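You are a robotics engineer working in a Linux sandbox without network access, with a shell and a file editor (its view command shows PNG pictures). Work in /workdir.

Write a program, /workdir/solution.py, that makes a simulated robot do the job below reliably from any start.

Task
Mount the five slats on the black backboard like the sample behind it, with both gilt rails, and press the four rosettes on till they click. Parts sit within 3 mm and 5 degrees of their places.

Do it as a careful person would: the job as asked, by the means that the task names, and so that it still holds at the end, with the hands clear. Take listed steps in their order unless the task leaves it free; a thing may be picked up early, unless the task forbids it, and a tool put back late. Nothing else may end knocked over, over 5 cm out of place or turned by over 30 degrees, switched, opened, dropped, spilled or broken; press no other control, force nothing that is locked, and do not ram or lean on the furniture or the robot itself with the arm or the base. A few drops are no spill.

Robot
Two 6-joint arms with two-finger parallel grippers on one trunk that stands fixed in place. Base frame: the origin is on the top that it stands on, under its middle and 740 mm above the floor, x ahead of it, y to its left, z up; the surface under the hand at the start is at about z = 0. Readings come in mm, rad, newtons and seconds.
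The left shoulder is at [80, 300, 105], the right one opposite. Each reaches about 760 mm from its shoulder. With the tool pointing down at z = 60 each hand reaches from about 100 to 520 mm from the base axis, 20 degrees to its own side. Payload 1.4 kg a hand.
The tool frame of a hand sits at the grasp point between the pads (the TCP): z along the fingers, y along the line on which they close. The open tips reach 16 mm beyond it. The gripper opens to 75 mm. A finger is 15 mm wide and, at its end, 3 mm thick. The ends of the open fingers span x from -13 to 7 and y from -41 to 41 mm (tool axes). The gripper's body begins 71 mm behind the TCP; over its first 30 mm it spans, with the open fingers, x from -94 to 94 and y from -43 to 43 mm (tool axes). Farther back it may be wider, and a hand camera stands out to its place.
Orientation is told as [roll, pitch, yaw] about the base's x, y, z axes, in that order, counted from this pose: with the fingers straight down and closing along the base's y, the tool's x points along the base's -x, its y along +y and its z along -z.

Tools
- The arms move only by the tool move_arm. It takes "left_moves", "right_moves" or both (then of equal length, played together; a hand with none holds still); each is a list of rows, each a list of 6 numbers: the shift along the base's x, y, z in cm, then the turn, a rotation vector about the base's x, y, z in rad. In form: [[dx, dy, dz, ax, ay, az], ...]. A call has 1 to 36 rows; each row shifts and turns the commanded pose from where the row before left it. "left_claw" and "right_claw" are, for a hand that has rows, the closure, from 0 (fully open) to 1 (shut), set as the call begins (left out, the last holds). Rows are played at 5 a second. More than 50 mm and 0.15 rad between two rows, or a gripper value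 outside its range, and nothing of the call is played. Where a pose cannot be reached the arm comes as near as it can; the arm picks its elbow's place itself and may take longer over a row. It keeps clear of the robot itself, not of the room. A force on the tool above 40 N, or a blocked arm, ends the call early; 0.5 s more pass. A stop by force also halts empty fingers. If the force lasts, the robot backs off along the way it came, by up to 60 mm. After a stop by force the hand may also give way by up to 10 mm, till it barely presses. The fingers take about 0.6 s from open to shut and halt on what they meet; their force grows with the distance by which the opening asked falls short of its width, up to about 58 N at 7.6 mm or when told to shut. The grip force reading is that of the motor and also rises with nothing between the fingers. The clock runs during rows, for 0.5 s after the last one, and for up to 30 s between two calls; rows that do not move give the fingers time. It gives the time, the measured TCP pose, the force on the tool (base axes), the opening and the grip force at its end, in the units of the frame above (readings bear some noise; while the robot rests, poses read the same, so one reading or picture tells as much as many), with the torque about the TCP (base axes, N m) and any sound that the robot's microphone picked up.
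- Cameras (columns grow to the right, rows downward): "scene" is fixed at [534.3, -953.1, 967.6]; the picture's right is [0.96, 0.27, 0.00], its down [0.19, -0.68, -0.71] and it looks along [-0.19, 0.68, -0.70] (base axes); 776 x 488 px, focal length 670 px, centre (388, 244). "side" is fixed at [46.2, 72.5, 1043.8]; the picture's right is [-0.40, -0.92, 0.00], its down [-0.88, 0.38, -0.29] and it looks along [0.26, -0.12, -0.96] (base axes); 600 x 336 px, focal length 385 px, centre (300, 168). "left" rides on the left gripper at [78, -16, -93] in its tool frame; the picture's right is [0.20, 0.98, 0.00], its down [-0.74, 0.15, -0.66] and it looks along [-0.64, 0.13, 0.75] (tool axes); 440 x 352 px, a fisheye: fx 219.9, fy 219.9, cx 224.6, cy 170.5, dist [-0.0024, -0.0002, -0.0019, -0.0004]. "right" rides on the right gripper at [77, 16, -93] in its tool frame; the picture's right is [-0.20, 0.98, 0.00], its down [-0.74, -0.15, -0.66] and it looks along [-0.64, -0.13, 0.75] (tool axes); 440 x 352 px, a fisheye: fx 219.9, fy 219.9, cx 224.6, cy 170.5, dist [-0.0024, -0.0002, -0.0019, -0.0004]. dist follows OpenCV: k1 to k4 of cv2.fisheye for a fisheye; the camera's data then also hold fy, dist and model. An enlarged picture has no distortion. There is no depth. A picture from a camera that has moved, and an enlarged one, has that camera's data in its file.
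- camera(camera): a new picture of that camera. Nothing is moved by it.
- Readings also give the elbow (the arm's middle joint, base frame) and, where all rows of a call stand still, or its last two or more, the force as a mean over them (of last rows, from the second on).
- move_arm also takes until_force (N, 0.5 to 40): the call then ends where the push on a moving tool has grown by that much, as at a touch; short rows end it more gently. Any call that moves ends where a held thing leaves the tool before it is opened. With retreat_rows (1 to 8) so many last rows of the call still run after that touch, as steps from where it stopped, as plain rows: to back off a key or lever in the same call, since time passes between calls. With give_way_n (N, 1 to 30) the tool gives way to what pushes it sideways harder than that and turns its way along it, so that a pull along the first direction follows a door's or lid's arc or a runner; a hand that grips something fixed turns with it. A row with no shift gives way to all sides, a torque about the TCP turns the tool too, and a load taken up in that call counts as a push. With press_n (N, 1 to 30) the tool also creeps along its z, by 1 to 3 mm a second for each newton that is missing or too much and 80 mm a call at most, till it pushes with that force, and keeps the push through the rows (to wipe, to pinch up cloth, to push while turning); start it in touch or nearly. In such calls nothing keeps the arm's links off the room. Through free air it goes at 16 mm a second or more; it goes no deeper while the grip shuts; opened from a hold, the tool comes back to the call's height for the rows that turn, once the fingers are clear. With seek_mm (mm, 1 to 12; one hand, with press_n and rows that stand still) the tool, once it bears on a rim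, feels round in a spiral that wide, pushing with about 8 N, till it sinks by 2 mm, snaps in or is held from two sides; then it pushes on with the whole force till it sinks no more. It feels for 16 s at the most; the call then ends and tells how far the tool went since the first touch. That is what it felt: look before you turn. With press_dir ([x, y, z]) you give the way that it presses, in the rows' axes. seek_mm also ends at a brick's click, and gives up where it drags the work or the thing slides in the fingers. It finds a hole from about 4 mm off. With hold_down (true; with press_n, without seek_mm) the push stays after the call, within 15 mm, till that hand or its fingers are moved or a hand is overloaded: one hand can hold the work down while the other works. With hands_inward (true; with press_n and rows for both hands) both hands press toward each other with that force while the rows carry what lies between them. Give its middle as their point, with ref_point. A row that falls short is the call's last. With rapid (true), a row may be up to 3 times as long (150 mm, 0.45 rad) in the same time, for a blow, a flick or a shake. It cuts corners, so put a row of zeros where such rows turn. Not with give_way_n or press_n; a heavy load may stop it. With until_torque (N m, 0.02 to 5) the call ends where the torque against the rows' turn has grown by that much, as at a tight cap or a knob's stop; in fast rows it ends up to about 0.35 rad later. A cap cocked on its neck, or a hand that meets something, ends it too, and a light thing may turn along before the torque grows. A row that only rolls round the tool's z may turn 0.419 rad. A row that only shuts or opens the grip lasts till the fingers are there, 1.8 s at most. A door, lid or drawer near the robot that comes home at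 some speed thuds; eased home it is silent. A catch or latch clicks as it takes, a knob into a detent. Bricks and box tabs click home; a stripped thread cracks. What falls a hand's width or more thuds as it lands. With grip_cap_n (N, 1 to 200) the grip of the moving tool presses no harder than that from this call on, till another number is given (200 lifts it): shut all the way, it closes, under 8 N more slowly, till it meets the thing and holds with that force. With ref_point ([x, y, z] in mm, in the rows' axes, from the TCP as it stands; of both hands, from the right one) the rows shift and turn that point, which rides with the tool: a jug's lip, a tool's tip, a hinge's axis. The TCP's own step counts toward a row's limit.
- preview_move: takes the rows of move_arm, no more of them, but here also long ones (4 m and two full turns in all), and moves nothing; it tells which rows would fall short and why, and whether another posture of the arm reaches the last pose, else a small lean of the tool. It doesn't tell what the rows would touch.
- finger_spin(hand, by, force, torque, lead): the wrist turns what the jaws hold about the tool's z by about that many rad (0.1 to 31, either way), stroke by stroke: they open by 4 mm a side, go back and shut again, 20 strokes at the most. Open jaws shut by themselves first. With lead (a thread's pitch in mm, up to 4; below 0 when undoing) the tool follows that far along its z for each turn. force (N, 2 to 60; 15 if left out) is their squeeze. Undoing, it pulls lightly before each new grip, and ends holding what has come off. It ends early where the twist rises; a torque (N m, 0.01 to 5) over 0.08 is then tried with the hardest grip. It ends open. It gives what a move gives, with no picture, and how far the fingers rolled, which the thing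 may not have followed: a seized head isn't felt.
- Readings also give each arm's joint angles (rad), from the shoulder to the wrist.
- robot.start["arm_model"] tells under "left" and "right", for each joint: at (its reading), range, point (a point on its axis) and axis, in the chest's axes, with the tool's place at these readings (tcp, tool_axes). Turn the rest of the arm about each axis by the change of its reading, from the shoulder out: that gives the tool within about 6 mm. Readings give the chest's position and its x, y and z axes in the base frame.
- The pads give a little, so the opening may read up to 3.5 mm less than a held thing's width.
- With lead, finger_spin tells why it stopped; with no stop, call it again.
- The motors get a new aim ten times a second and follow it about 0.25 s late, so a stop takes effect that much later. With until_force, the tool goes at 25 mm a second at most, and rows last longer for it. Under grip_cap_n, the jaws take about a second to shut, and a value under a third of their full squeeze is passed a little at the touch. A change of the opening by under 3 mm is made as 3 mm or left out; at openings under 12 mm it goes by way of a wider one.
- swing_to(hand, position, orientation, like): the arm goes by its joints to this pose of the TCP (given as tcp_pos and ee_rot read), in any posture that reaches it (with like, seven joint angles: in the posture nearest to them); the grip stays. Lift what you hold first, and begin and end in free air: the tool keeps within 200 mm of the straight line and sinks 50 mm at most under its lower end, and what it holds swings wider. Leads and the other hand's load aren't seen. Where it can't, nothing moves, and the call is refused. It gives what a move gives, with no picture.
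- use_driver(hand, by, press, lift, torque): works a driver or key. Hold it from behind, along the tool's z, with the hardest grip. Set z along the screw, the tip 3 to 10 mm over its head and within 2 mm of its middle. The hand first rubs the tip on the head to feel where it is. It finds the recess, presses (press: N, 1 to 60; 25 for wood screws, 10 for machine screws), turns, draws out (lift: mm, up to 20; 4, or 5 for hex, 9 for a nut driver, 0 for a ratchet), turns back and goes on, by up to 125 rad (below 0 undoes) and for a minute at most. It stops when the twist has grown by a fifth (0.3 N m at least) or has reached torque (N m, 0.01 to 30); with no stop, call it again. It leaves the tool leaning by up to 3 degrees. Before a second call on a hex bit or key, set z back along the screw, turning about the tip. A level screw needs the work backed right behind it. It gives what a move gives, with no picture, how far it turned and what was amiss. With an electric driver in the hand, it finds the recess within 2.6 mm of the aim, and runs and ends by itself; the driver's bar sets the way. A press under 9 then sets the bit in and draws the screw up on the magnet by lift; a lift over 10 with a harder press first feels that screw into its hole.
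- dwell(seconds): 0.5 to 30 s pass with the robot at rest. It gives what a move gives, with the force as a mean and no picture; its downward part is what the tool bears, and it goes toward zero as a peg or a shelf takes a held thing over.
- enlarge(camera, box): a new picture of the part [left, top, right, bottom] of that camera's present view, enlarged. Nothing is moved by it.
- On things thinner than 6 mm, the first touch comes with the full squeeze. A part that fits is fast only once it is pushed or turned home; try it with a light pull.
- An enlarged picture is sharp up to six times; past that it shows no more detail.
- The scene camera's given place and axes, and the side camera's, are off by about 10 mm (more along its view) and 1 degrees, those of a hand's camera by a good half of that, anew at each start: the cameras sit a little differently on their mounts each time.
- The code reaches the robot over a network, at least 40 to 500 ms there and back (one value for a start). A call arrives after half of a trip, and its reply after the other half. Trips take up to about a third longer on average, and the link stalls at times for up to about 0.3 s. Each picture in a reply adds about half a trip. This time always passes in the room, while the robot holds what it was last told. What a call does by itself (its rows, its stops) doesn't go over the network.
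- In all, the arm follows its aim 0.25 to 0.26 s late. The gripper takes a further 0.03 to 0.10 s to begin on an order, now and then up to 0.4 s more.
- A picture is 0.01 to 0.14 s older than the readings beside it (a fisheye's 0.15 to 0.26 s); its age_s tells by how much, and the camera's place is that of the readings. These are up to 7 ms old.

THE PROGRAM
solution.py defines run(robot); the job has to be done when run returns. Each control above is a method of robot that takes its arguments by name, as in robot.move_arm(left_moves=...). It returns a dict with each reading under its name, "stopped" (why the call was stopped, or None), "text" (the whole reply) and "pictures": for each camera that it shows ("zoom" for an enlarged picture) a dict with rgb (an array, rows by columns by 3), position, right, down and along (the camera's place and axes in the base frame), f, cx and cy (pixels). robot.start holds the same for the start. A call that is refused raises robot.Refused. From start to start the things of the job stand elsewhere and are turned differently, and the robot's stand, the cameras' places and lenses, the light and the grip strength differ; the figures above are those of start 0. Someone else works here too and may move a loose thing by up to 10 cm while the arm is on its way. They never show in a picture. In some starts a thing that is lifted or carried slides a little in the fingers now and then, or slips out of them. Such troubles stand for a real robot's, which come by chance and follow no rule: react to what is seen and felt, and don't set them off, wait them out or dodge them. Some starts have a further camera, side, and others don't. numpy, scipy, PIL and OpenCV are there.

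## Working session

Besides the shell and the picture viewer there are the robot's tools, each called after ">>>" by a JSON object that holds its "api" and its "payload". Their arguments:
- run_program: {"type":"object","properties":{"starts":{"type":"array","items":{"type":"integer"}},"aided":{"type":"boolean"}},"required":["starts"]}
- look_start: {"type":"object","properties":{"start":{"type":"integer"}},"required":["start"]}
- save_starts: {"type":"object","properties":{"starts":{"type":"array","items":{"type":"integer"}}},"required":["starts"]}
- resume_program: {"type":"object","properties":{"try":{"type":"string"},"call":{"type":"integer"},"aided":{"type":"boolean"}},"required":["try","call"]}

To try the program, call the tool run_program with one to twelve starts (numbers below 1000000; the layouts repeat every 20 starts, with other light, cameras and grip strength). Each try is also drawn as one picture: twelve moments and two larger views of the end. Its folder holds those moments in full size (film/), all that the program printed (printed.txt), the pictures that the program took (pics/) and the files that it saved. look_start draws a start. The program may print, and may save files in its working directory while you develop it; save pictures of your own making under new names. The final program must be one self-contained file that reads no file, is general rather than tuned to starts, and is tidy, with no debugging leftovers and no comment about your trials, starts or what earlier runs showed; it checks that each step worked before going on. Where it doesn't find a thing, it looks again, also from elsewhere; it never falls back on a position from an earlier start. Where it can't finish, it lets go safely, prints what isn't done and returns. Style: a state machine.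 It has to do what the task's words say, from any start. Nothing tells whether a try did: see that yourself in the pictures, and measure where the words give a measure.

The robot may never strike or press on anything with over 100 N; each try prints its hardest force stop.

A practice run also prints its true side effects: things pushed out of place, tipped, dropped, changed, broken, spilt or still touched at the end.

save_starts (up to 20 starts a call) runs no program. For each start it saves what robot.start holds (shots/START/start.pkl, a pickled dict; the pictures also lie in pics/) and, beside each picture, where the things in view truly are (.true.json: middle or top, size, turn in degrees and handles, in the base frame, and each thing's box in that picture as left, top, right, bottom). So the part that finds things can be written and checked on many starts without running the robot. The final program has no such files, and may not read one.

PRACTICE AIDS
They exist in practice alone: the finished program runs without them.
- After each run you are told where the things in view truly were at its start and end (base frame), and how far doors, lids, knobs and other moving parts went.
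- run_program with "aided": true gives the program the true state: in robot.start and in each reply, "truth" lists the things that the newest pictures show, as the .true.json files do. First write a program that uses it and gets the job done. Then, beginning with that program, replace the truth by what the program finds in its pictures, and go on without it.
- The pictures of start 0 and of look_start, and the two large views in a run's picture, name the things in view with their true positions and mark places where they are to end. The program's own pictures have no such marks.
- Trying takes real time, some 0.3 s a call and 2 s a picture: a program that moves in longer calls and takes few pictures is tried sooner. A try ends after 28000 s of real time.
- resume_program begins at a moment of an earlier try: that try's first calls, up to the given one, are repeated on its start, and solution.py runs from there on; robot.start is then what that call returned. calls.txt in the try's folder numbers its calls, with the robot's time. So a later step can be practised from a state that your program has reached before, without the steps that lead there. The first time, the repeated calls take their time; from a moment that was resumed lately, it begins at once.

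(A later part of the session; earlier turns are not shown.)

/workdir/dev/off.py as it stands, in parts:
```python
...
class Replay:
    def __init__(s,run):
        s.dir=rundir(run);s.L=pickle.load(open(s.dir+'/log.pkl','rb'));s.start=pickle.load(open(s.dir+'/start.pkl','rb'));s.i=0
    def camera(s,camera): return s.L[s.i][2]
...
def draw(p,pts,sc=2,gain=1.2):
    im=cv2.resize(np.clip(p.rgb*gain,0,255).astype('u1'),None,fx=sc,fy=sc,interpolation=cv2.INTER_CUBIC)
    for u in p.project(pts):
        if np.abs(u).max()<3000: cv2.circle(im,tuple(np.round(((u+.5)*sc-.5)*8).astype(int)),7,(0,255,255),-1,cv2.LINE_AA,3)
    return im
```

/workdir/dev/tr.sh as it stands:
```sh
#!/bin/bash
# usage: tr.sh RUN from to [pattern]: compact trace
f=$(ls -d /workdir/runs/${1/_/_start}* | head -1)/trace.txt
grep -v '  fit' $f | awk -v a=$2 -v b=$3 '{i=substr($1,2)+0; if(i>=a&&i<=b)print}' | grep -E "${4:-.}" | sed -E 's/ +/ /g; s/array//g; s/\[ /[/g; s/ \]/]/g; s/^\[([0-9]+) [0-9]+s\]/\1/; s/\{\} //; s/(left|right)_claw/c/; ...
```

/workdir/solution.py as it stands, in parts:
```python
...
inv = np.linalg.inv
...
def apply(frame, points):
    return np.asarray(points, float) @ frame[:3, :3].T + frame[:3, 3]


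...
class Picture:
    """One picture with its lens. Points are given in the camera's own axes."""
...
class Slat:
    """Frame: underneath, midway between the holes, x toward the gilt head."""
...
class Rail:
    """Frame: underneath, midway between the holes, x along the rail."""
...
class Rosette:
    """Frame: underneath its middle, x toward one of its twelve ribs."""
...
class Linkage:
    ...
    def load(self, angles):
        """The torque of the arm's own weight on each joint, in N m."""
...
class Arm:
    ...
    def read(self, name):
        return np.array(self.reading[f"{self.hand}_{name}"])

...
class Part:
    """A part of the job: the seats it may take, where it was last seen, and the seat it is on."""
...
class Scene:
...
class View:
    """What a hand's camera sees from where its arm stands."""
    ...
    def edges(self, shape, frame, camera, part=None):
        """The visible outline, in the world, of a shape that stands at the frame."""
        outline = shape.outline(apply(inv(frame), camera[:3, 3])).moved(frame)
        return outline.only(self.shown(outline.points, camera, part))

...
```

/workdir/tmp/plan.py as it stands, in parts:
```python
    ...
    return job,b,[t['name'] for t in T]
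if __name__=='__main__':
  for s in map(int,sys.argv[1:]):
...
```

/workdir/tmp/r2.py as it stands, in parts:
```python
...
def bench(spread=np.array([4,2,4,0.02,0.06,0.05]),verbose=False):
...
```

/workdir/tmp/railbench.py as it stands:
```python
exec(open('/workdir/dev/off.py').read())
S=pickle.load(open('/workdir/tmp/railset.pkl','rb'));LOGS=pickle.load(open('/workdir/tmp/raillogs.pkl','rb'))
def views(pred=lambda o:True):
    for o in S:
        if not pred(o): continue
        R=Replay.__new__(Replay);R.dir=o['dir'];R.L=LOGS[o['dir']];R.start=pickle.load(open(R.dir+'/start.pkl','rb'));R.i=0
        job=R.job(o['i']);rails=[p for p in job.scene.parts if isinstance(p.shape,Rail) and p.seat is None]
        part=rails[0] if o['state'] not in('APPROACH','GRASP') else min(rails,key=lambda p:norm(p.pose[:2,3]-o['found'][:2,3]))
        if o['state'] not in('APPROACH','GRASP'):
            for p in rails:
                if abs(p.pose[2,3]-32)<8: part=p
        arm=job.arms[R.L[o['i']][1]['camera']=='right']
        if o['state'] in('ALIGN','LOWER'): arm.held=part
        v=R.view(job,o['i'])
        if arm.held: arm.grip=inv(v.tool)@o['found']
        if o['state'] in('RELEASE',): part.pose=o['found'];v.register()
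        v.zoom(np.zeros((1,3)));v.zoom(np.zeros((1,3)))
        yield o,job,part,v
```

```bash
cd /workdir && for s in 820 839 856; do echo "== $s"; dev/sum.sh 026_$s | sed -n '/INSPECT/,$p' | cut -c1-170; grep DROP runs/026_start$s/trace.txt; done
```

```text
== 820
156 INSPECT.....
160 gilt L(206,304 y-90 l-0)->(-48,0 y-90) c0.9: Ap G C DROP SEARCH f41 f63
176 gilt L(147,255 y-84 l-0)->(-48,0 y-90) c0.1: Ap
181 gilt L(143,252 y-89 l3)->(-48,0 y-90) c0.8: Ap G C Al..... Lo?. C Al? C Al.. Lo Re
241 gilt L(144,268 y-87 l13)->(-48,0 y-90) c1.1: Ap
246 gilt L(144,273 y-88 l3)->(-48,0 y-90) c1.8: Ap G C Al.. Lo. Re!
278 gilt R(191,-306 y90 l10)->(48,0 y90) c3.2: Ap G C DROP SEARCH f49 f68
296 gilt R(150,-303 y90 l10)->(48,0 y90) c1.1: Ap
301 gilt R(144,-300 y92 l5)->(48,0 y90) c1.6: Ap G C Al.... Lo. Re!
337 INSPECT..
341 rosette R(235,-338 y0 l20)->(-48,148 y60) c2.0: Ap G C DROP SEARCH f99
353 rosette R(157,-331 y90 l-0)->(-48,-148 y-0) c0.1: Ap G C Al.. Lo<snap> Re!
374 rosette L(265,270 y0 l20)->(48,148 y0) c2.1: Ap G C DROP SEARCH f99
390 rosette L(148,272 y-105 l-0)->(-48,148 y0) c0.1: Ap G C Al.. Lo<snap> Re!
411 rosette L(163,303 y75 l-0)->(48,148 y45) c0.1: Ap G C DROP SEARCH f100
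426 rosette L(153,301 y75 l-0)->(48,148 y45) c0.1: Ap G C Al.. Lo<snap> Re!
445 rosette R(297,-217 y60 l44)->(110,-235 y0)~ c4.4: Ap G C DROP SEARCH f91
458 rosette R(142,-212 y-90 l-0)->(48,-148 y-75) c0.5: Ap G C Al.. Lo<snap> Re!
478 INSPECT?.?.?..
486 FINISH end 1078s
[171 448s] DROP [140.99 220.04  66.52   0.13  -0.08  90.1 ]
[291 649s] DROP [ 139.74 -222.35   64.43   -0.22   -0.01   90.87]
[350 760s] DROP [ 148.23 -338.83   65.83   -0.32   -0.06   -0.21]
[387 840s] DROP [146.55 269.48  65.41  -0.28   0.59  -0.16]
[423 918s] DROP [140.51 305.74  64.33  -0.07   0.36   0.23]
[455 1004s] DROP [ 146.48 -220.3    69.15   -0.52   -0.04   -0.16]
== 839
159 INSPECT.....
163 gilt L(187,280 y-87 l-0)->(-48,0 y-90) c1.1: Ap G C DROP SEARCH f47 f74
179 gilt L(174,291 y-87 l-0)->(-48,0 y-90) c1.4: Ap G C Al.. Lo. Re!
208 gilt R(211,-252 y93 l20)->(48,0 y90) c3.6: Ap G C DROP SEARCH f34 f44 f34 f45 f45 f44 f44 f44 f44 f44 f44 f44 f44 f44 f44
259 gilt R(-55,-473 y0 l-0)->(48,0 y90) c0.1: Ap? SEARCH f49 f36 f54 f79
272 gilt R(59,-255 y60 l10)->(48,0 y90) c1.1: Ap G C Al? C Al.. Lo Re
302 gilt R(70,-247 y60 l4)->(48,0 y90) c1.3: Ap G C Al? C Al.. Lo Re
339 gilt R(55,-273 y59 l4)->(48,0 y90) c1.6: Ap G C Al? C Al. SEARCH f25 f37 f51 f50 f50 f59 f59 f59 f59 f59 f59 f59 f59 f59 f59
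401 gilt R(188,-143 y51 l20)->(-120,0 y90)~ c23.2: Ap G C Al.. Lo Re? SEARCH f55 f99
437 gilt L(-122,-6 y-90 l10)->(48,0 y-90) c1.1: Ap
441 gilt L(-123,-32 y-90 l11)->(48,0 y-90) c1.1: Ap? SEARCH f91
447 gilt L(-122,-41 y-90 l-0)->(48,0 y-90) c1.4: Ap
452 gilt L(-122,-71 y-89 l20)->(48,0 y-90) c2.1: Ap? SEARCH f57 f66
462 gilt L(-121,-2 y-90 l-0)->(48,0 y-90) c1.4: Ap? SEARCH f31 f43 f44 f44 f44 f39 f51 f51 f51 f47 f47 f47 f47 f47 f47
509 gilt R(-58,-473 y0 l20)->(48,0 y90) c2.1: Ap? SEARCH f26 f32 f40 f40 f40 f40 f40 f52 f50 f50 f50 f50 f50 f50 f50
547 gilt L(-121,-13 y-90 l10)->(48,0 y-90) c2.3: Ap
553 gilt L(-124,-51 y-89 l9)->(48,0 y-90) c2.3: Ap? SEARCH f28 f34 f34 f32 f32 f35 f35 f35 f35 f35 f35 f35 f35 f35 f35
597 FINISH end 1328s
[174 462s] DROP [142.05 201.18  65.32  -0.01  -0.15  92.22]
[225 554s] DROP [ 135.47 -171.74   62.6     0.8     0.25   91.26]
== 856
173 INSPECT.....
177 gilt R(179,-285 y84 l-0)->(-48,0 y90) c0.0: Ap G C DROP SEARCH f40 f77
194 gilt R(149,-257 y81 l-0)->(-48,0 y90) c0.0: Ap
199 gilt R(145,-271 y82 l-0)->(-48,0 y90) c0.0: Ap
204 gilt R(142,-290 y82 l-0)->(-48,0 y90) c0.0: Ap G C Al... Lo. Re
237 gilt R(-47,-48 y90 l-0)->(-48,0 y90) c0.0: Ap
242 gilt L(190,258 y-87 l-0)->(48,0 y-90) c0.1: Ap G C DROP SEARCH f48 f75
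259 gilt L(188,278 y-90 l-0)->(48,0 y-90) c0.1: Ap
264 gilt L(186,258 y-89 l-0)->(48,0 y-90) c0.1: Ap G
276 gilt L(186,261 y-89 l10)->(48,0 y-90) c1.1: Ap G C SEARCH f46 f48 f43 f43 f44 f54 f54{ w 74.5 F None left hand out of reach, approached as far as the arm can: row 3 (
319 gilt R(-42,-473 y0 l-0)->(48,0 y90) c0.1: Ap{ w 27.2 F None right hand out of reach, approached as far as the arm can: row 3 (row 3: th}
320 gilt R(-47,-20 y90 l-0)->(-48,0 y90) c0.0: Ap
325 gilt R(-47,5 y89 l8)->(-48,0 y90) c1.0: Ap G C Al? C Al?.?. Lo Re
361 gilt R(-44,-42 y88 l-1)->(-48,0 y90) c0.0: Ap G C Al.? C Al.. Lo Re
403 gilt L(-38,98 y-93 l-2)->(-48,0 y-90) c0.1: Ap G C Al.... Lo. Re!
449 gilt R(-44,-473 y0 l10)->(48,0 y90) c1.1: Ap? SEARCH f28 f39 f39 f39 f39 f39 f39 f39 f39 f39 f56 f45 f56 f56 f59
487 gilt L(144,271 y-90 l10)->(48,0 y-90) c1.1: Ap
493 gilt L(146,258 y-90 l16)->(48,0 y-90) c1.1: Ap G
500 gilt L(147,246 y-90 l6)->(48,0 y-90) c1.3: Ap G
507 gilt L(148,273 y-90 l6)->(48,0 y-90) c1.6: Ap G
514 gilt L(148,246 y-91 l16)->(48,0 y-90) c2.3: Ap G C Al? C Al.. Lo Re
552 gilt L(149,270 y-92 l16)->(48,0 y-90) c2.7: Ap G
559 gilt L(148,259 y-92 l26)->(48,0 y-90) c4.1: Ap G C Al? C Al.. Lo Re
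596 gilt L(149,248 y-92 l26)->(48,0 y-90) c4.2: Ap G C Al... Lo?. C SEARCH f25 f25<thud, thud> f25 f25 f25 f25 f25 f54 f54 f54 f54 f54 f54 f54 f54
675 FINISH end 1609s
[189 560s] DROP [ 148.86 -210.3    67.38    0.22    0.02   84.55]
[254 693s] DROP [143.97 177.29  67.46  -0.05  -0.    91.11]
```

View /workdir/runs/026_start856/film.png

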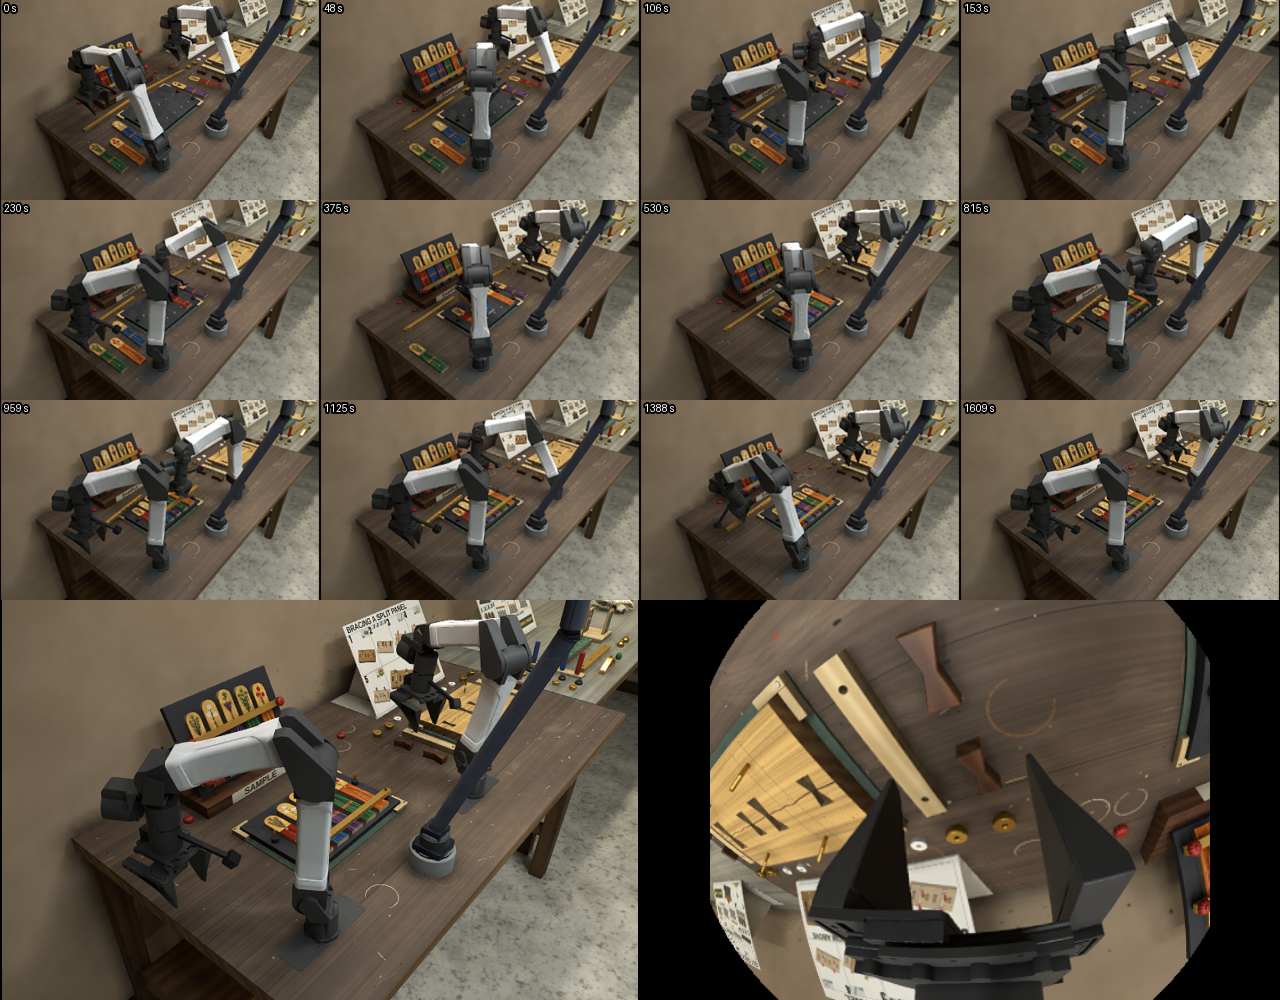

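```bash
cd /workdir && W=200 dev/tr.sh 026_856 189 276 'measure|find|plan|note|misses|^\[[0-9]+ [0-9]+s\] [A-Z]' | cut -c1-170 | grep -v CHOOSE
```

```text
189 DROP [148.8 -210.3 67.3 0.2 0.0 84.5]
191 SEARCH gilt rail
192 find gilt rail [135.6 -356.6 0. 0. 0. 87.] likeness=40
194 find gilt rail [162.1 -177.3 0. 0. 0. 81.] likeness=77
194 plan gilt rail ('right', 'pick', ([149.4, -257.3, 19.]), ([81., -0., 0.]), 'to', ([-47.5, 0. , 32. , 0. , 0. , 90.]), ([90., -0., 0.]), True, 0.0)
194 APPROACH gilt rail
199 measure gilt rail [155.2 -190.7 2.6 0.1 0.1 82.4] d [-14.3 4.7 2.6 0.1 0.1 1.4] sup [66, 67, 68, 71]
199 note gilt rail loose
199 plan gilt rail ('right', 'pick', ([144.6, -271.0, 21.8]), ([82.4, -0.1, 0.1]), 'to', ([-47.5, 0. , 32. , 0. , 0. , 90.]), ([90., -0., 0.]), True, 0.0)
199 APPROACH gilt rail
204 measure gilt rail [152.4 -209.2 2.7 0.1 0.1 82.4] d [-18.6 0.3 -0.0 0. -0.0 -0.0] sup [75, 92]
204 note gilt rail loose
204 plan gilt rail ('right', 'pick', ([141.8, -289.5 , 21.8]), ([82.4, -0.1, 0.1]), 'to', ([-47.5, 0. , 32. , 0. , 0. , 90.]), ([90., -0., 0.]), True, 0.0)
204 APPROACH gilt rail
209 measure gilt rail [150.8 -211.4 2.1 0.1 0.0 82.5] d [-2.3 1.3 -0.5 0. -0.0 0.0] sup [97]
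209 note gilt rail loose
209 GRASP gilt rail
213 measure gilt rail [151.4 -211.7 2.0 0.1 -0.0 82.4] d [-0.2 -0.6 -0.1 -0. -0.0 -0.0] sup [97]
214 CARRY gilt rail
217 ALIGN gilt rail
220 measure gilt rail [-43.7 1.0 71.5 -0.6 -0.1 89.7] d [0.1 -0.8 -0.0 -0. -0.0 -0.0] sup [80]
220 misses [2.4 1.5 13.1 5.1 1.5 12.4]
224 measure gilt rail [-48.3 -1.4 59.7 0.0 -0.2 90.] d [0.0 -0.5 -0.0 -0. -0.0 -0.2] sup [79, 80]
224 misses [-0.8 -0.8 1.0 1.0 -0.8 0.7]
228 measure gilt rail [-47.6 -1.4 58.1 -0.3 -0.1 90.3] d [-0.0 -0.1 -0.0 -0. -0.0 -0.0] sup [83]
228 misses [0.5 0.1 -0.0 0.0 0.1 0.]
228 LOWER gilt rail
232 measure gilt rail [-46.5 -0.4 34.2 -0.2 -0.4 89.5] d [-0.0 -1.0 -0.0 -0.0 -0.0 -0.4] sup [77, 81]
232 misses [-0.0 0.4 0.7 3.9 0.4 1.3]
232 RELEASE gilt rail
237 measure gilt rail [-46.2 33.0 32.4 0.0 0.0 89.7] d [33.0 -1.2 0.4 0.0 0.0 -0.2] sup [68, 74, 67, 74]
237 note gilt rail loose
237 plan gilt rail ('right', 'pick', ([-46.5, -47.9, 51.4]), ([89.7, -0.0, 0.0]), 'to', ([-47.5, 0. , 32. , 0. , 0. , 90.]), ([90., -0., 0.]), True, 0.0)
237 APPROACH gilt rail
242 measure gilt rail [-46.4 60.8 32.9 0.0 0.0 89.6] d [27.8 0.3 0.5 0.0 0.0 -0.0] sup [46, 69, 55, 75]
242 note gilt rail loose
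242 plan gilt rail ('left', 'pick', ([189.7, 257.6, 19.]), ([-87., -0., 0.]), 'to', ([47.5, 0. , 32. , 0. , 0. , 90.]), ([-90., -0., 0.]), True, 0.1)
242 APPROACH gilt rail
248 measure gilt rail [194.7 177.7 -0.5 -0.0 0.0 91.2] d [0.9 -0.8 -0.5 -0.0 0.0 -1.7] sup [97]
248 note gilt rail loose
248 GRASP gilt rail
252 measure gilt rail [194.5 177.0 -0.5 -0.1 0. 91.1] d [-0.7 0.2 0.0 -0.0 -0.0 -0.0] sup [96]
253 CARRY gilt rail
254 DROP [143.9 177.2 67.4 -0.0 -0. 91.1]
256 SEARCH gilt rail
257 find gilt rail [184.9 329.9 0. 0. 0. 93.] likeness=48
259 find gilt rail [188.0 196.8 0. 0. 0. 90.] likeness=75
259 plan gilt rail ('left', 'pick', ([188.0, 277.8 , 19.]), ([-90., -0., 0.]), 'to', ([47.5, 0. , 32. , 0. , 0. , 90.]), ([-90., -0., 0.]), True, 0.1)
259 APPROACH gilt rail
264 measure gilt rail [187.6 177.0 0.1 -0. -0.0 90.8] d [-19.7 0.4 0.1 -0. -0.0 0.8] sup [62, 64, 69, 64]
264 note gilt rail loose
264 plan gilt rail ('left', 'pick', ([186.4, 258.0, 19.1]), ([-89.1, -0.0, 0.]), 'to', ([47.5, 0. , 32. , 0. , 0. , 90.]), ([-90., -0., 0.]), True, 0.1)
264 APPROACH gilt rail
269 measure gilt rail [187.4 178.4 0.2 -0.0 -0.0 90.8] d [1.3 0.1 0.1 -0. -0.0 -0.0] sup [66, 64]
269 note gilt rail loose
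269 GRASP gilt rail
273 measure gilt rail [187.2 178.2 0.6 -0.0 -0.0 90.7] d [-0.2 0.1 0.4 -0.0 -0.0 -0.0] sup [61, 61]
276 plan gilt rail ('left', 'pick', ([186.1, 261.1, 19.4]), ([-89.2, 9.9, 0.0]), 'to', ([47.5, 0. , 32. , 0. , 0. , 90.]), ([-90., 10., 0.]), True, 1.1)
276 APPROACH gilt rail
```

```bash
cd /workdir && ls runs/026_start856/ov | grep -E '^(199|237|242|269|232)_' ; cat tmp/m.py; cd runs/026_start856/ov; python /workdir/tmp/m.py /workdir/tmp/o.png 1 0.62 $(ls 237_* | sed -n '2,3p') $(ls 269_* | head -1)
```

```text
199_118.jpg
199_119.jpg
199_120.jpg
199_121.jpg
232_134.jpg
232_135.jpg
232_136.jpg
237_138.jpg
237_139.jpg
237_140.jpg
237_141.jpg
242_143.jpg
242_144.jpg
242_145.jpg
242_146.jpg
269_153.jpg
269_154.jpg
import sys,cv2,numpy as np
# usage: m.py out cols scale files...
out=sys.argv[1];cols=int(sys.argv[2]);sc=float(sys.argv[3]);g=[cv2.imread(f) for f in sys.argv[4:]]
g=[cv2.resize(i,None,fx=sc,fy=sc,interpolation=cv2.INTER_AREA if sc<1 else cv2.INTER_CUBIC) for i in g]
H=max(i.shape[0] for i in g);W=max(i.shape[1] for i in g);R=(len(g)+cols-1)//cols
o=np.zeros((R*H,cols*W,3),np.uint8)
for j,i in enumerate(g):
    i=i.copy();cv2.putText(i,sys.argv[4+j].split('/')[-1][:-4],(3,14),0,0.5,(0,255,255),1)
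    o[j//cols*H:j//cols*H+i.shape[0],j%cols*W:j%cols*W+i.shape[1]]=i
cv2.imwrite(out,o)
```

View /workdir/tmp/o.png

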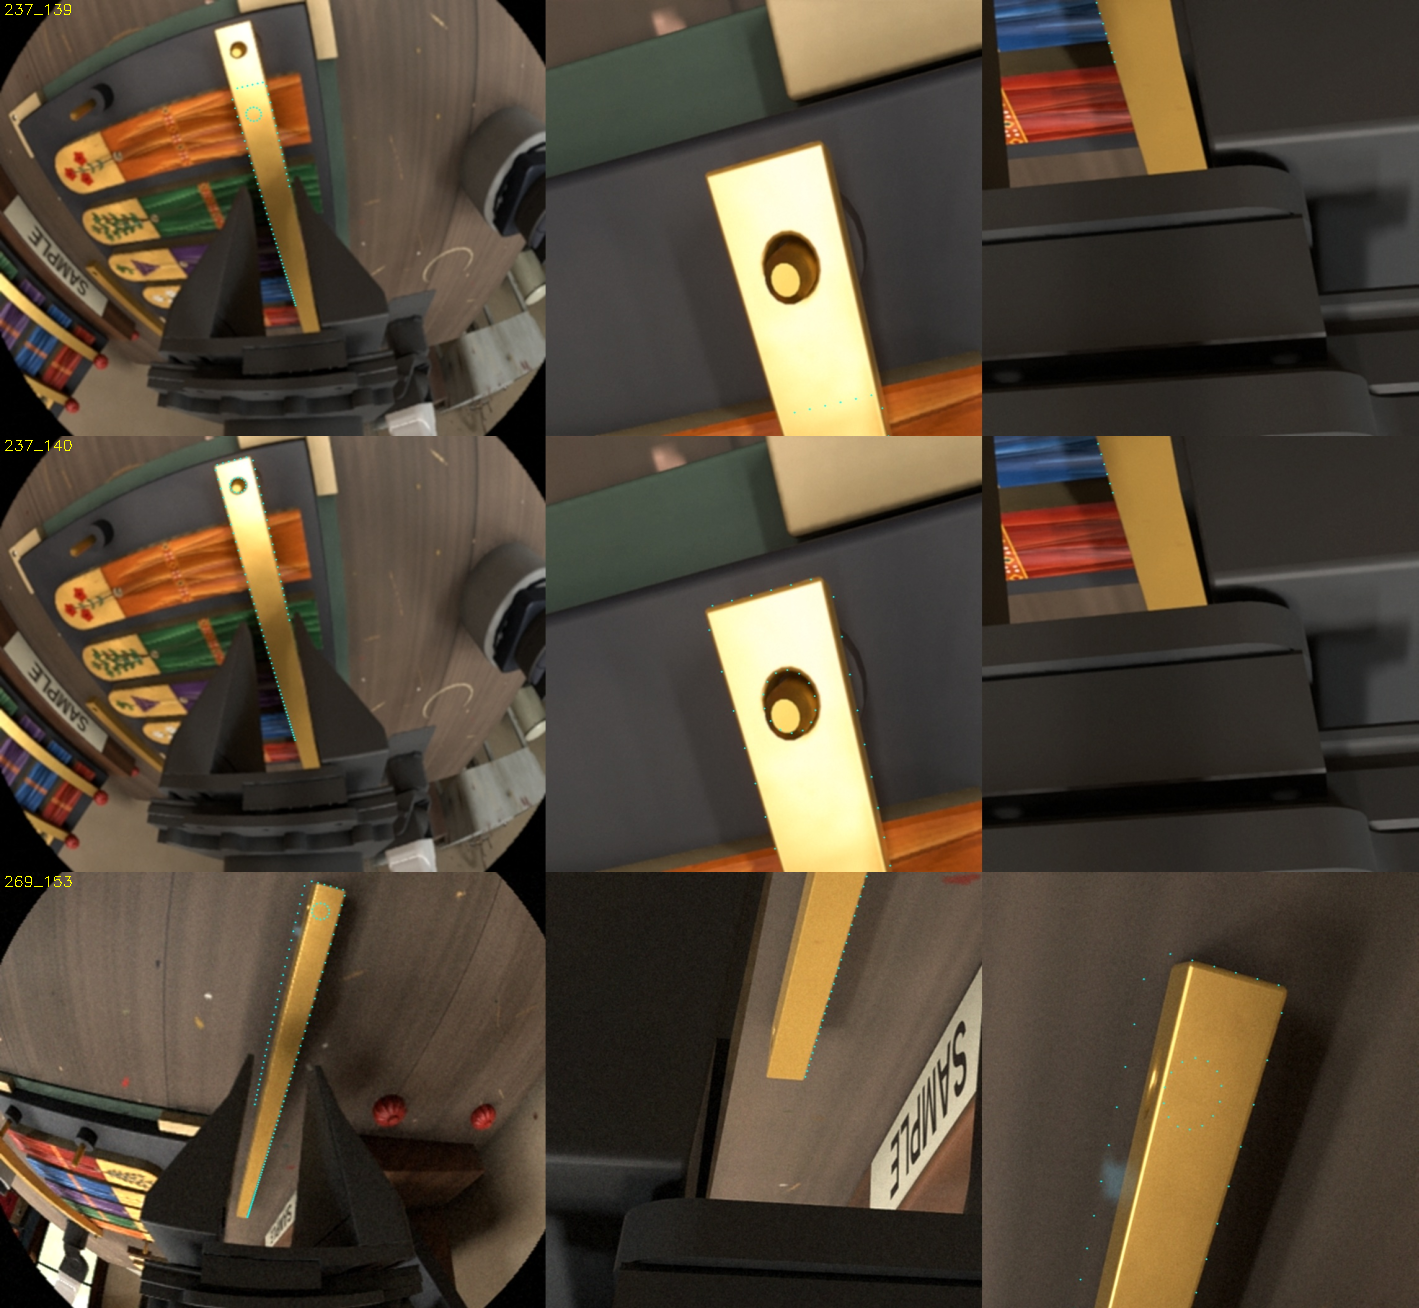

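```bash
cd /workdir && cat src/b_picture.py; ls runs/025_start614/ov | sed -n '95,125p' | tr '\n' ' '; W=200 dev/tr.sh 025_614 160 195 'measure' | cut -c1-150
```

```text
# ----------------------------------------------------------------------------
# Pictures, and fitting outlines to their edges
# ----------------------------------------------------------------------------

TOO_DARK = 22.0


class Picture:
    """One picture with its lens. Points are given in the camera's own axes."""

    def __init__(self, data, gains=1.0):
        self.rgb = (np.asarray(data["rgb"]) * gains).astype(np.float32)
        self.focal = np.array([data["f"], data.get("fy", data["f"])], float)
        self.centre = np.array([data["cx"], data["cy"]], float) - 0.5
        self.fisheye = data.get("dist")
        axes = np.array([data["right"], data["down"], data["along"]], float).T
        self.told_pose = pose(data["position"], Rotation.from_matrix(axes).as_matrix())
        self.size = np.array(self.rgb.shape[1::-1])
        self.smooth = cv2.GaussianBlur(self.rgb, (0, 0), 0.6 if self.fisheye is not None else 0.9)
        lit = (self.rgb.max(axis=2) > 3).astype(np.uint8)
        self.lit = cv2.erode(cv2.dilate(lit, np.ones((7, 7))), np.ones((15, 15))) > 0

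    def with_colours(self, smooth):
        picture = copy.copy(self)
        picture.smooth = smooth.astype(np.float32)
        return picture

    def project(self, points):
        if self.fisheye is None:
            return self.centre + self.focal * points[..., :2] / np.maximum(points[..., 2:], 1e-3)
        radius = norm(points[..., :2], axis=-1, keepdims=True) + 1e-9
        angle = np.arctan2(radius, points[..., 2:])
        bent = angle * (1 + sum(k * angle ** (2 * n + 2) for n, k in enumerate(self.fisheye)))
        bent = np.where(angle < 1.4, bent, 10.0)
        return self.centre + self.focal * bent * points[..., :2] / radius

    def rays(self, pixels):
        plane = (np.asarray(pixels, float) - self.centre) / self.focal
        if self.fisheye is None:
            return unit(np.c_[plane, np.ones(len(plane))])
        bent = angle = norm(plane, axis=1) + 1e-9
        for _ in range(4):
            angle = bent / (1 + sum(k * angle ** (2 * n + 2) for n, k in enumerate(self.fisheye)))
        return np.c_[plane * (np.sin(angle) / bent)[:, None], np.cos(angle)]

    def shows(self, pixels, border=3):
        inside = ((pixels >= border) & (pixels <= self.size - 1 - border)).all(axis=-1)
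        spot = np.clip(pixels, 0, self.size - 1).astype(int)
        return inside & self.lit[spot[..., 1], spot[..., 0]]

    def colours(self, pixels):
        """Colours at a two-dimensional array of pixel places."""
        return cv2.remap(self.smooth, pixels.astype(np.float32), None, cv2.INTER_LINEAR,
                         borderMode=cv2.BORDER_REPLICATE)


@dataclass
class Outline:
    """Points on a body's edges. Seen from the eye, the edge runs counterclockwise round the
    side on which the channel, a mix of red, green, blue and perhaps gildedness, is the higher."""

    points: np.ndarray
    tangents: np.ndarray
    channels: np.ndarray
    weights: np.ndarray

    @staticmethod
    def of(points, tangents, channel, weight=1.0):
        count = len(points)
        return Outline(np.asarray(points, float), np.broadcast_to(tangents, (count, 3)),
                       np.broadcast_to(np.r_[channel, 0][:4], (count, 4)), np.full(count, weight))

    @staticmethod
    def joined(outlines):
        return Outline(*(np.concatenate(column) for column in zip(*(vars(o).values() for o in outlines))))

    def only(self, chosen):
        return Outline(*(column[chosen] for column in vars(self).values()))

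    def moved(self, frame):
        return Outline(apply(frame, self.points), self.tangents @ frame[:3, :3].T, self.channels, self.weights)


def line_outline(start, end, count, channel, weight=1.0):
    start, end = np.array(start, float), np.array(end, float)
    share = (np.arange(count)[:, None] + 0.5) / count
    return Outline.of(start + share * (end - start), unit(end - start), channel, weight)


def arc_outline(centre, radius, first, last, count, channel, weight=1.0):
    angle = first + (np.arange(count) + 0.5) / count * (last - first)
    spoke = np.c_[np.cos(angle), np.sin(angle), np.zeros(count)]
    return Outline.of(centre + radius * spoke, np.sign(last - first) * np.cross(UP, spoke), channel, weight)


def turned_outline(foot, profile, eye, count, channel, weight=1.0):
    """Silhouette of an upright turned shape; profile lists (radius, height)."""
    radius, height = np.array(profile, float).T
    sight = unit(foot + UP * height.mean() - eye)
    across = unit(np.cross(sight, UP) + 1e-9)
    angle = (np.arange(count)[:, None] + 0.5) / count * 2 * np.pi
    normal = np.cos(angle) * across + np.sin(angle) * np.cross(sight, across)
    level = (np.outer(norm(normal[:, :2], axis=1), radius) + np.outer(normal[:, 2], height)).argmax(axis=1)
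    points = foot + unit(normal * [1, 1, 0]) * radius[level, None] + np.outer(height[level], UP)
    widest = height[radius == radius.max()]
    for side, rise in itertools.product((1, -1), np.arange(widest.min() + 2, widest.max(), 3.0)):
        points = np.vstack([points, foot + side * radius.max() * across + rise * UP])
        normal = np.vstack([normal, side * across])
    return Outline.of(points, np.cross(normal, sight), channel, weight)


@dataclass
class Fit:
    """A body's pose in a camera's axes, and how well the picture bears it out."""

    pose: np.ndarray
    support: float
    count: int


def gildedness(colours):
    """A measure that is the same for lit and for shaded gold, and zero for other colours."""
    red, green, blue = np.moveaxis(colours, -1, 0)
    return np.clip(np.min([green - 1.3 * blue, 2 * green - 1.1 * red, 2 * red - 1.8 * green], axis=0), 0, 25)


def edge_normals(picture, outline):
    along = unit(picture.project(outline.points + 0.05 * outline.tangents) - picture.project(outline.points))
    return np.c_[-along[:, 1], along[:, 0]]


def find_edges(picture, outline, reach):
    """Looks for the outline's edges within reach (pixels) across it.
    Gives its normals, the edge pixels, which were found and which were in view."""
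    pixels, normals = picture.project(outline.points), edge_normals(picture, outline)
    along = np.c_[normals[:, 1], -normals[:, 0]]
    steps = np.arange(-round(2 * reach) - 4, round(2 * reach) + 5) * 0.5
    track = pixels[:, None] + steps[None, :, None] * normals[:, None]
    colours = sum(picture.colours(track + s * along[:, None]) for s in (-0.7, 0.7)) / 2
    gilded = gildedness(colours)
    level = np.einsum("nsc,nc->ns", np.dstack([colours, gilded]), outline.channels)
    fall, steps = level[:, :-4] - level[:, 4:], steps[2:-2]
    peak = np.zeros(fall.shape, bool)
    peak[:, 1:-1] = (fall[:, 1:-1] >= fall[:, :-2]) & (fall[:, 1:-1] > fall[:, 2:])
    best = (fall * peak * np.exp(-0.5 * (steps / reach) ** 2)).argmax(axis=1)
    rows = np.arange(len(best))
    strength = fall[rows, best] * peak[rows, best]
    mass = np.clip(fall - 0.65 * strength[:, None], 0, None) * (np.abs(steps - steps[best, None]) < 1.6)
    offset = (mass * steps).sum(axis=1) / (mass.sum(axis=1) + 1e-9)
    gold_on_gold = (outline.channels[:, 3] > 0) & (gilded[:, -4:].mean(axis=1) > 12)
    in_view = picture.shows(pixels) & (outline.points[:, 2] > 5) & (colours.max(axis=(1, 2)) > TOO_DARK) & ~gold_on_gold
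    return normals, pixels + offset[:, None] * normals, in_view & (strength > 3.0), in_view


def fit_outline(pictures, outline_for, guess, spread, slack=(5.0, 3.0, 1.5, 0.8), anchor=None):
    """Fits a body's pose in the axes of the camera that took the pictures.

    outline_for(pose) gives the body's visible outline in its own frame. spread is the
    doubt in the anchor (the guess, unless given) along and about the body's axes.
    slack lists, round by round, how many millimetres the edges are looked for."""
    current, anchor = guess, guess if anchor is None else anchor
    prior = np.diag(np.asarray(spread, float) ** -2)
    for millimetres in slack:
        outline = outline_for(current)
        if len(outline.points) < 6:
            return Fit(current, 0.0, 0)
        placed, matches, shown = outline.moved(current), [], []
        for picture in pictures:
            scale = picture.focal[0] / np.median(norm(placed.points, axis=1))
            reach = float(np.clip(millimetres * scale, 2.0, 30.0))
            normals, edges, found, in_view = find_edges(picture, placed, reach)
            grain = max(1.0, 0.2 * scale)
            matches.append((picture, outline.only(found), normals[found], edges[found], reach, grain))
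            shown.append(max(in_view.sum(), 1))
        for tightness in (0.6, 0.35, 0.2):
            information, pull, hits = prior.copy(), prior @ twist_between(current, anchor), []
            for picture, part, normals, edges, reach, grain in matches:
                points = apply(current, part.points)
                pixels = picture.project(points)
                slope = np.stack([((picture.project(points + 0.01 * axis) - pixels) * normals).sum(axis=1) * 100
                                  for axis in current[:3, :3].T], axis=1)
                jacobian = np.c_[slope, np.cross(part.points, slope)]
                miss = ((edges - pixels) * normals).sum(axis=1)
                weight = part.weights / (1 + (miss / max(0.6 * grain, tightness * reach)) ** 2) ** 2
                weight /= max(grain, reach / 4) ** 2
                information += jacobian.T @ (weight[:, None] * jacobian)
                pull += jacobian.T @ (weight * miss)
                hits.append((np.abs(miss) < max(1.0, 0.4 * reach)).sum())
            current = nudged(current, np.linalg.solve(information, pull))
    return Fit(current, np.average(np.divide(hits, shown), weights=np.minimum(shown, 25)), sum(hits))
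151_094.jpg 153_095.jpg 153_096.jpg 153_097.jpg 155_098.jpg 155_099.jpg 155_100.jpg 158_101.jpg 158_102.jpg 162_103.jpg 162_104.jpg 162_105.jpg 162_106.jpg 162_107.jpg 162_108.jpg 168_109.jpg 172_110.jpg 178_111.jpg 178_112.jpg 182_113.jpg 182_114.jpg 186_115.jpg 186_116.jpg 186_117.jpg 189_118.jpg 191_119.jpg 191_120.jpg 198_121.jpg 202_122.jpg 208_123.jpg 208_124.jpg 162 measure red slat [-0.0 108.2 19.7 -0.0 0.0 0.2] d [-0.0 0.2 -0.2 -0.0 0.0 -0.0] sup [98]
162 measure orange slat [0.0 -107.3 20.5 -0.0 0.0 -0.0] d [0.0 0.6 0.5 -0.0 0.0 0.2] sup [94]
162 measure blue slat [0.2 53.6 19.8 0. -0.0 -0.1] d [0.2 -0.3 -0.1 0. -0.0 -0.0] sup [96]
162 measure green slat [-1.1 -53.0 20.6 -0.0 -0.0 -0.1] d [-1.1 0.9 0.6 -0.0 -0.0 -0.1] sup [95]
162 measure purple slat [0.1 -0.0 20.1 0. -0.0 -0.3] d [0.1 -0.0 0.1 0. -0.0 -0.0] sup [98]
168 measure gilt rail [184.0 -176.9 0.0 -0.0 0.1 90.5] d [-0.2 -1.9 0.0 -0.0 0.1 0.5] sup [99]
172 measure gilt rail [183.6 -177.0 -0.1 -0.0 0.1 90.4] d [-0.0 0.4 -0.2 -0.0 0.0 -0.0] sup [98]
178 measure gilt rail [-48.9 -0.6 72.4 -0.0 0.2 90.0] d [-0.1 0.3 -0. -0. -0. 0.2] sup [80]
182 measure gilt rail [-47.6 0.2 55.8 -0.1 0.0 90.3] d [0.0 0.0 -0.0 -0. -0.0 0.0] sup [81]
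186 measure gilt rail [-46.9 0.4 32.6 -0.0 -0.3 89.9] d [-0.0 -0.2 -0.0 -0. -0.0 -0.1] sup [79, 78]
191 measure gilt rail [-46.9 0.1 31.0 -0.0 -0.0 89.8] d [0.1 -0.5 -0.9 -0.0 -0.0 -0.1] sup [86, 70]
```

```bash
cd /workdir/runs/025_start614/ov; python /workdir/tmp/m.py /workdir/tmp/o.png 1 0.55 172_110.jpg 191_119.jpg
```

```text
(no output)
```

View /workdir/tmp/o.png

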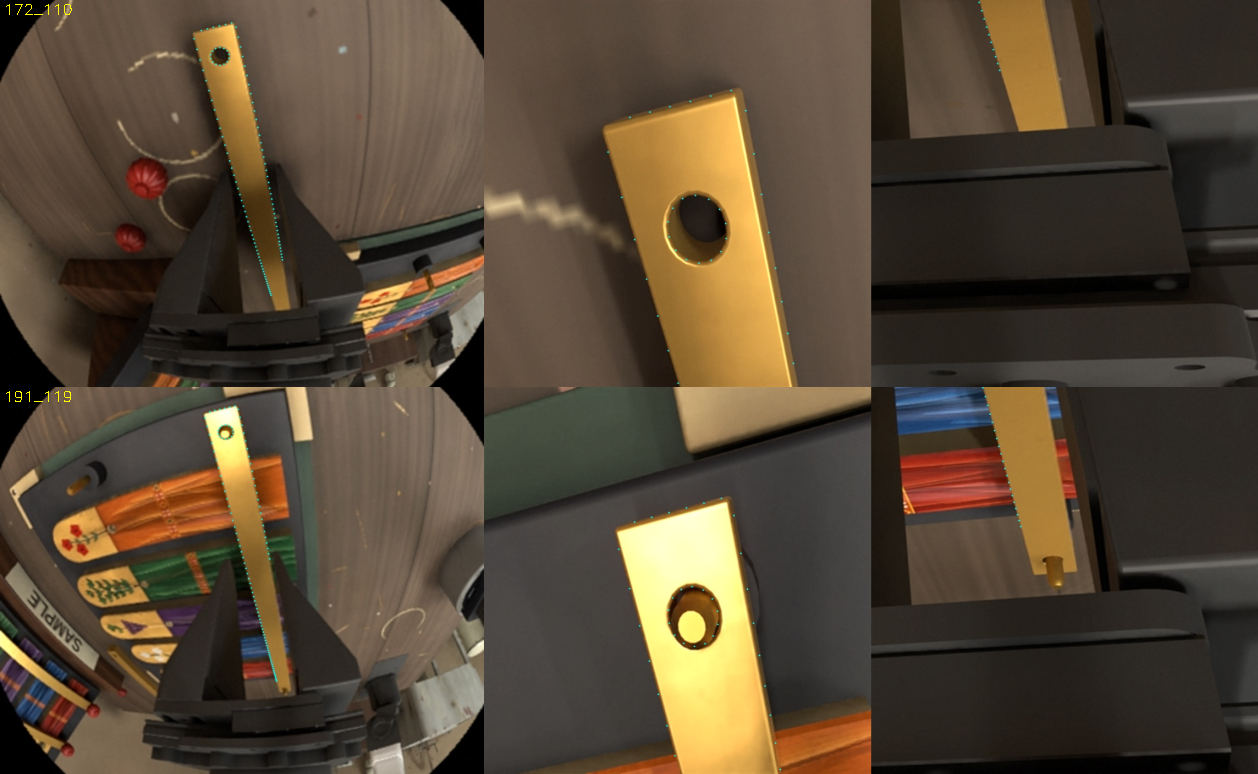

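```bash
cd /workdir && cat tmp/r6.py; ls runs | tr '\n' ' '; du -sh runs; df -h . | tail -1
```

```text
exec(open('/workdir/tmp/railbench.py').read())
_fo=fit_outline;sup=[]
def fit_outline(*a,**k):
    f=_fo(*a,**k);sup.append(int(100*f.support));return f
np.set_printoptions(precision=1)
by={}
for o,job,part,v in views():
    g=o['found'];st=o['state'];del sup[:]
    if st=='RELEASE' and abs(g[2,3]-32)<6: g=flat_pose(np.sign(g[0,3])*47.5,0,32,np.sign(yaw_of(g))*np.pi/2)
    if st in('APPROACH','GRASP') and g[2,3]<10: g=flat_pose(*g[:2,3],0,yaw_of(g))
    S_={'APPROACH':(LYING,TUMBLED),'GRASP':(JUST_SEEN,LYING),'RELEASE':(JUST_SEEN,LYING,TUMBLED)}.get(st,((Rail.doubt_in_fingers,4.5),SLID))
    f=v.measure(part,g,*S_);d=None if f is None else P(inv(g)@f)
    by.setdefault((st,'second' if abs(g[0,3]-47)<10 else ''),[]).append(sup[0])
    if f is None or np.abs(d[:3]).max()>2.5 or sup[0]<60: print(o['run'],o['i'],st,P(g)[:3],d,sup)
for k,x in by.items(): print(k,len(x),np.percentile(x,[0,10,50]))
002_start10 003_start10 004_start10 005_start4 006_start17 007_start17 008_start17 009_start17 010_start17 011_start17 012_start17 013_start17 014_start17 015_start17 016_start17 017_start17 018_start1 018_start3 019_start11 019_start13 019_start15 019_start2 019_start7 019_start8 020_start100 020_start124 020_start145 020_start166 020_start189 020_start212 021_start100 021_start166 021_start230 021_start254 021_start276 021_start298 021_start319 021_start337 022_start230 022_start254 022_start402 022_start427 022_start453 022_start464 023_start254 024_start254 024_start402 024_start507 024_start530 024_start561 024_start588 025_start614 025_start625 025_start646 025_start709 025_start751 025_start772 025_start793 025_start815 026_start820 026_start839 026_start856 11G	runs
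/dev/vda        252G   13G   69G  16% /
```

```bash
cd /workdir && cat tmp/railbench.py; grep -h "measure gilt" runs/02[4-5]_*/trace.txt | wc -l
```

```text
exec(open('/workdir/dev/off.py').read())
S=pickle.load(open('/workdir/tmp/railset.pkl','rb'));LOGS=pickle.load(open('/workdir/tmp/raillogs.pkl','rb'))
def views(pred=lambda o:True):
    for o in S:
        if not pred(o): continue
        R=Replay.__new__(Replay);R.dir=o['dir'];R.L=LOGS[o['dir']];R.start=pickle.load(open(R.dir+'/start.pkl','rb'));R.i=0
        job=R.job(o['i']);rails=[p for p in job.scene.parts if isinstance(p.shape,Rail) and p.seat is None]
        part=rails[0] if o['state'] not in('APPROACH','GRASP') else min(rails,key=lambda p:norm(p.pose[:2,3]-o['found'][:2,3]))
        if o['state'] not in('APPROACH','GRASP'):
            for p in rails:
                if abs(p.pose[2,3]-32)<8: part=p
        arm=job.arms[R.L[o['i']][1]['camera']=='right']
        if o['state'] in('ALIGN','LOWER'): arm.held=part
        v=R.view(job,o['i'])
        if arm.held: arm.grip=inv(v.tool)@o['found']
        if o['state'] in('RELEASE',): part.pose=o['found'];v.register()
        v.zoom(np.zeros((1,3)));v.zoom(np.zeros((1,3)))
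        yield o,job,part,v
225
```

```bash
cd /workdir && mkdir -p tmp/bench && cat > dev/harvest.py <<'E'
# replay a run with its own solution.py and dump the context of every View.measure call
import sys,pickle,glob,os,types
run=sys.argv[1];d=sorted(glob.glob('/workdir/runs/'+run.replace('_','_start')+'*'))[0]
L=pickle.load(open(d+'/log.pkl','rb'));os.makedirs('/tmp/h_'+run,exist_ok=True);os.chdir('/tmp/h_'+run)
G={'__name__':'sol'};m=types.ModuleType('sol');sys.modules['sol']=m;G=m.__dict__
exec(open(d+'/solution.py').read(),G)
class R:
    class Refused(Exception): pass
    start=L[0][2];i=0
    def __getattr__(s,n):
        def f(**k):
            s.i+=1;assert L[s.i][0]==n,(s.i,n,L[s.i][0]);return L[s.i][2]
        return f
r=R();out=[];G['cv2'].imwrite=lambda *a:None
P0=G['Picture'].__init__
def init(s,data,gains=1.0): P0(s,data,gains);s.data,s.gains=data,G['np'].array(gains)
G['Picture'].__init__=init
M=G['View'].measure
def measure(s,part,guess,*searches):
    f=sys._getframe(1);names=[]
    while f: names.append(f.f_code.co_name);f=f.f_back
    state=[n for n in names if n in('approach','grasp','align','lower','release','inspect')][0]
    res=M(s,part,guess,*searches);ps=s.scene.parts
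    out.append(dict(run=run,i=r.i,state=state,part=ps.index(part),parts=[(p.shape.name,p.seats,p.pose,p.seat) for p in ps],sample=s.scene.sample,pics=[(p.data,p.gains) for p in s.pictures],tool=s.tool,eye=s.arm.eye,opening=s.arm.opening,held=s.arm.held and ps.index(s.arm.held),grip=None if s.arm.grip is None else s.arm.grip.copy(),guess=guess,searches=searches,found=res))
    return res
G['View'].measure=measure
G['run'](r);print(run,r.i,len(L),len(out))
pickle.dump(out,open(f'/workdir/tmp/bench/{run}.pkl','wb'))
E
cat > dev/bench.py <<'E'
exec(open('/workdir/dev/off.py').read())
def shape_of(n): return Slat(n.split()[0]) if 'slat' in n else Rail() if 'rail' in n else Rosette()
_shapes={}
def cases(pattern='*',pred=lambda o:True):
    for f in sorted(glob.glob(f'/workdir/tmp/bench/{pattern}.pkl')):
        for o in pickle.load(open(f,'rb')):
            o['name']=o['parts'][o['part']][0]
            if not pred(o): continue
            sc=_shapes.setdefault('scene',None) or Scene();_shapes['scene']=sc;sc.sample=o['sample']
            for n,*_ in o['parts']:
                if n not in _shapes: _shapes[n]=shape_of(n)
            sc.parts=[Part(_shapes[n],*rest) for n,*rest in o['parts']]
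            pics=[Picture(*p) for p in o['pics']]
            arm=types.SimpleNamespace(photograph=lambda:pics[0],tool=o['tool'],eye=o['eye'],opening=o['opening'],held=None if o['held'] is None else sc.parts[o['held']],grip=o['grip'])
            v=View(arm,sc);v.pictures=pics
            yield o,v,sc.parts[o['part']]
def show(v,shape,frame,sc=1.0):
    pts=apply(inv(v.camera),v.edges(shape,frame,v.camera,v.arm.held).points) if frame is not None else np.zeros((0,3))
    return np.hstack([draw(p,pts,2 if p.fisheye is not None else 1.6,1.0)[:704] for p in v.pictures])[...,::-1]
E
export OMP_NUM_THREADS=1 OPENBLAS_NUM_THREADS=1; (ls runs | grep -E '^02[456]_' | sed 's/_start/_/' | xargs -P2 -n1 python dev/harvest.py > tmp/harvest.txt 2>&1 &) ; sleep 420; cat tmp/harvest.txt
```

```text
Not done: a green slat is not mounted.
Not done: a gilt rail is not mounted.
Not done: a gilt rail is not mounted.
Not done: a rosette is not mounted.
Not done: a rosette is not mounted.
Not done: a rosette is not mounted.
Not done: a rosette is not mounted.
024_254 157 158 28
024_402 406 407 108
024_530 431 432 113
024_507 410 411 106
024_561 347 348 89
024_588 397 398 105
025_614 406 407 106
025_625 454 455 121
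025_646 385 386 99
```

```bash
cd /workdir && sleep 330; cat tmp/harvest.txt | grep -v "Not done" | tail -9; cat > tmp/b1.py <<'E'
import sys
exec(open('/workdir/dev/bench.py').read())
if len(sys.argv)>2: exec(open(sys.argv[2]).read())
_fo=fit_outline;sup=[]
def fit_outline(*a,**k):
    f=_fo(*a,**k);sup.append(int(100*f.support));return f
np.set_printoptions(precision=1);by={}
for o,v,part in cases(sys.argv[1],lambda o:'rail' in o['name']):
    del sup[:];g=o['guess'];st=o['state']
    f=v.measure(part,g,*o['searches']);d=None if f is None else P(inv(g)@f)
    by.setdefault(st,[]).append(max(sup))
    if f is None or np.abs(d[:3]).max()>(6 if st=='approach' else 3) or max(sup)<72 : print(o['run'],o['i'],st,P(g)[:3],d,sup)
for k,x in by.items(): print(k,len(x),np.percentile(x,[0,10,50]))
E
python tmp/b1.py '02[45]*'
```

```text
025_646 385 386 99
025_751 421 422 111
025_709 434 435 109
025_772 413 414 109
025_793 412 413 108
025_815 422 423 109
026_820 487 488 115
026_856 677 678 124
026_839 599 600 88
024_402 211 lower [-47.4   0.5  33.2] [-0.  -0.3  0.   0.  -0.  -0.1] [70, 69]
024_402 237 align [47.8 -0.2 58.5] [-0.   0.3  0.   0.  -0.  -0.1] [69, 59]
024_402 241 align [47.2  1.5 56.5] [ 0.  -0.4  0.   0.  -0.   0.2] [66, 67]
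024_402 245 align [47.4  0.3 58.1] [-0.  0.  0.  0. -0. -0.] [64, 61]
024_402 254 release [47.5  0.  32. ] [-0.6 -1.3 -0.  -0.   0.   0. ] [64, 64, 64]
024_530 203 release [-47.5   0.   32. ] [35.9  0.1  0.5  0.   0.   0.2] [70, 81]
024_530 210 approach [-47.6  35.9  32.5] [-35.9   0.   -0.2  -0.    0.   -0.1] [42, 90]
024_530 258 inspect [47.5  0.  32. ] [ 0.8 -0.3  1.  -0.   0.  -0.3] [68]
025_625 266 inspect [-47.5   0.   32. ] [ 4.2 -0.3 -0.7 -0.   0.   0. ] [70, 71]
025_625 268 inspect [-47.5   0.   32. ] None [0]
025_646 239 lower [47.4  0.  33.9] [ 0.  0. -0. -0. -0. -0.] [70, 71]
025_709 254 release [47.5  0.  32. ] [ 0.6 -1.   0.1  0.  -0.2 -0.2] [67, 66, 66]
025_772 206 align [-46.2   0.4  58.2] [ 0.6 -0.4 -5.4 -0.3 -2.8 -0. ] [76, 85]
025_772 234 approach [ 191.1 -133.7    0. ] [-24.    0.6  -0.5  -0.    0.    0.8] [71, 85]
025_815 258 lower [47.   0.6 31.5] [-0.  -0.3 -0.  -0.  -0.  -0.2] [67, 69]
approach 28 [84.  85.7 93.5]
grasp 32 [82.  90.1 95. ]
align 86 [64.  78.  82.5]
lower 26 [69.  71.5 78.5]
release 26 [64.  73.  81.5]
inspect 27 [ 0.  72.8 83. ]
```

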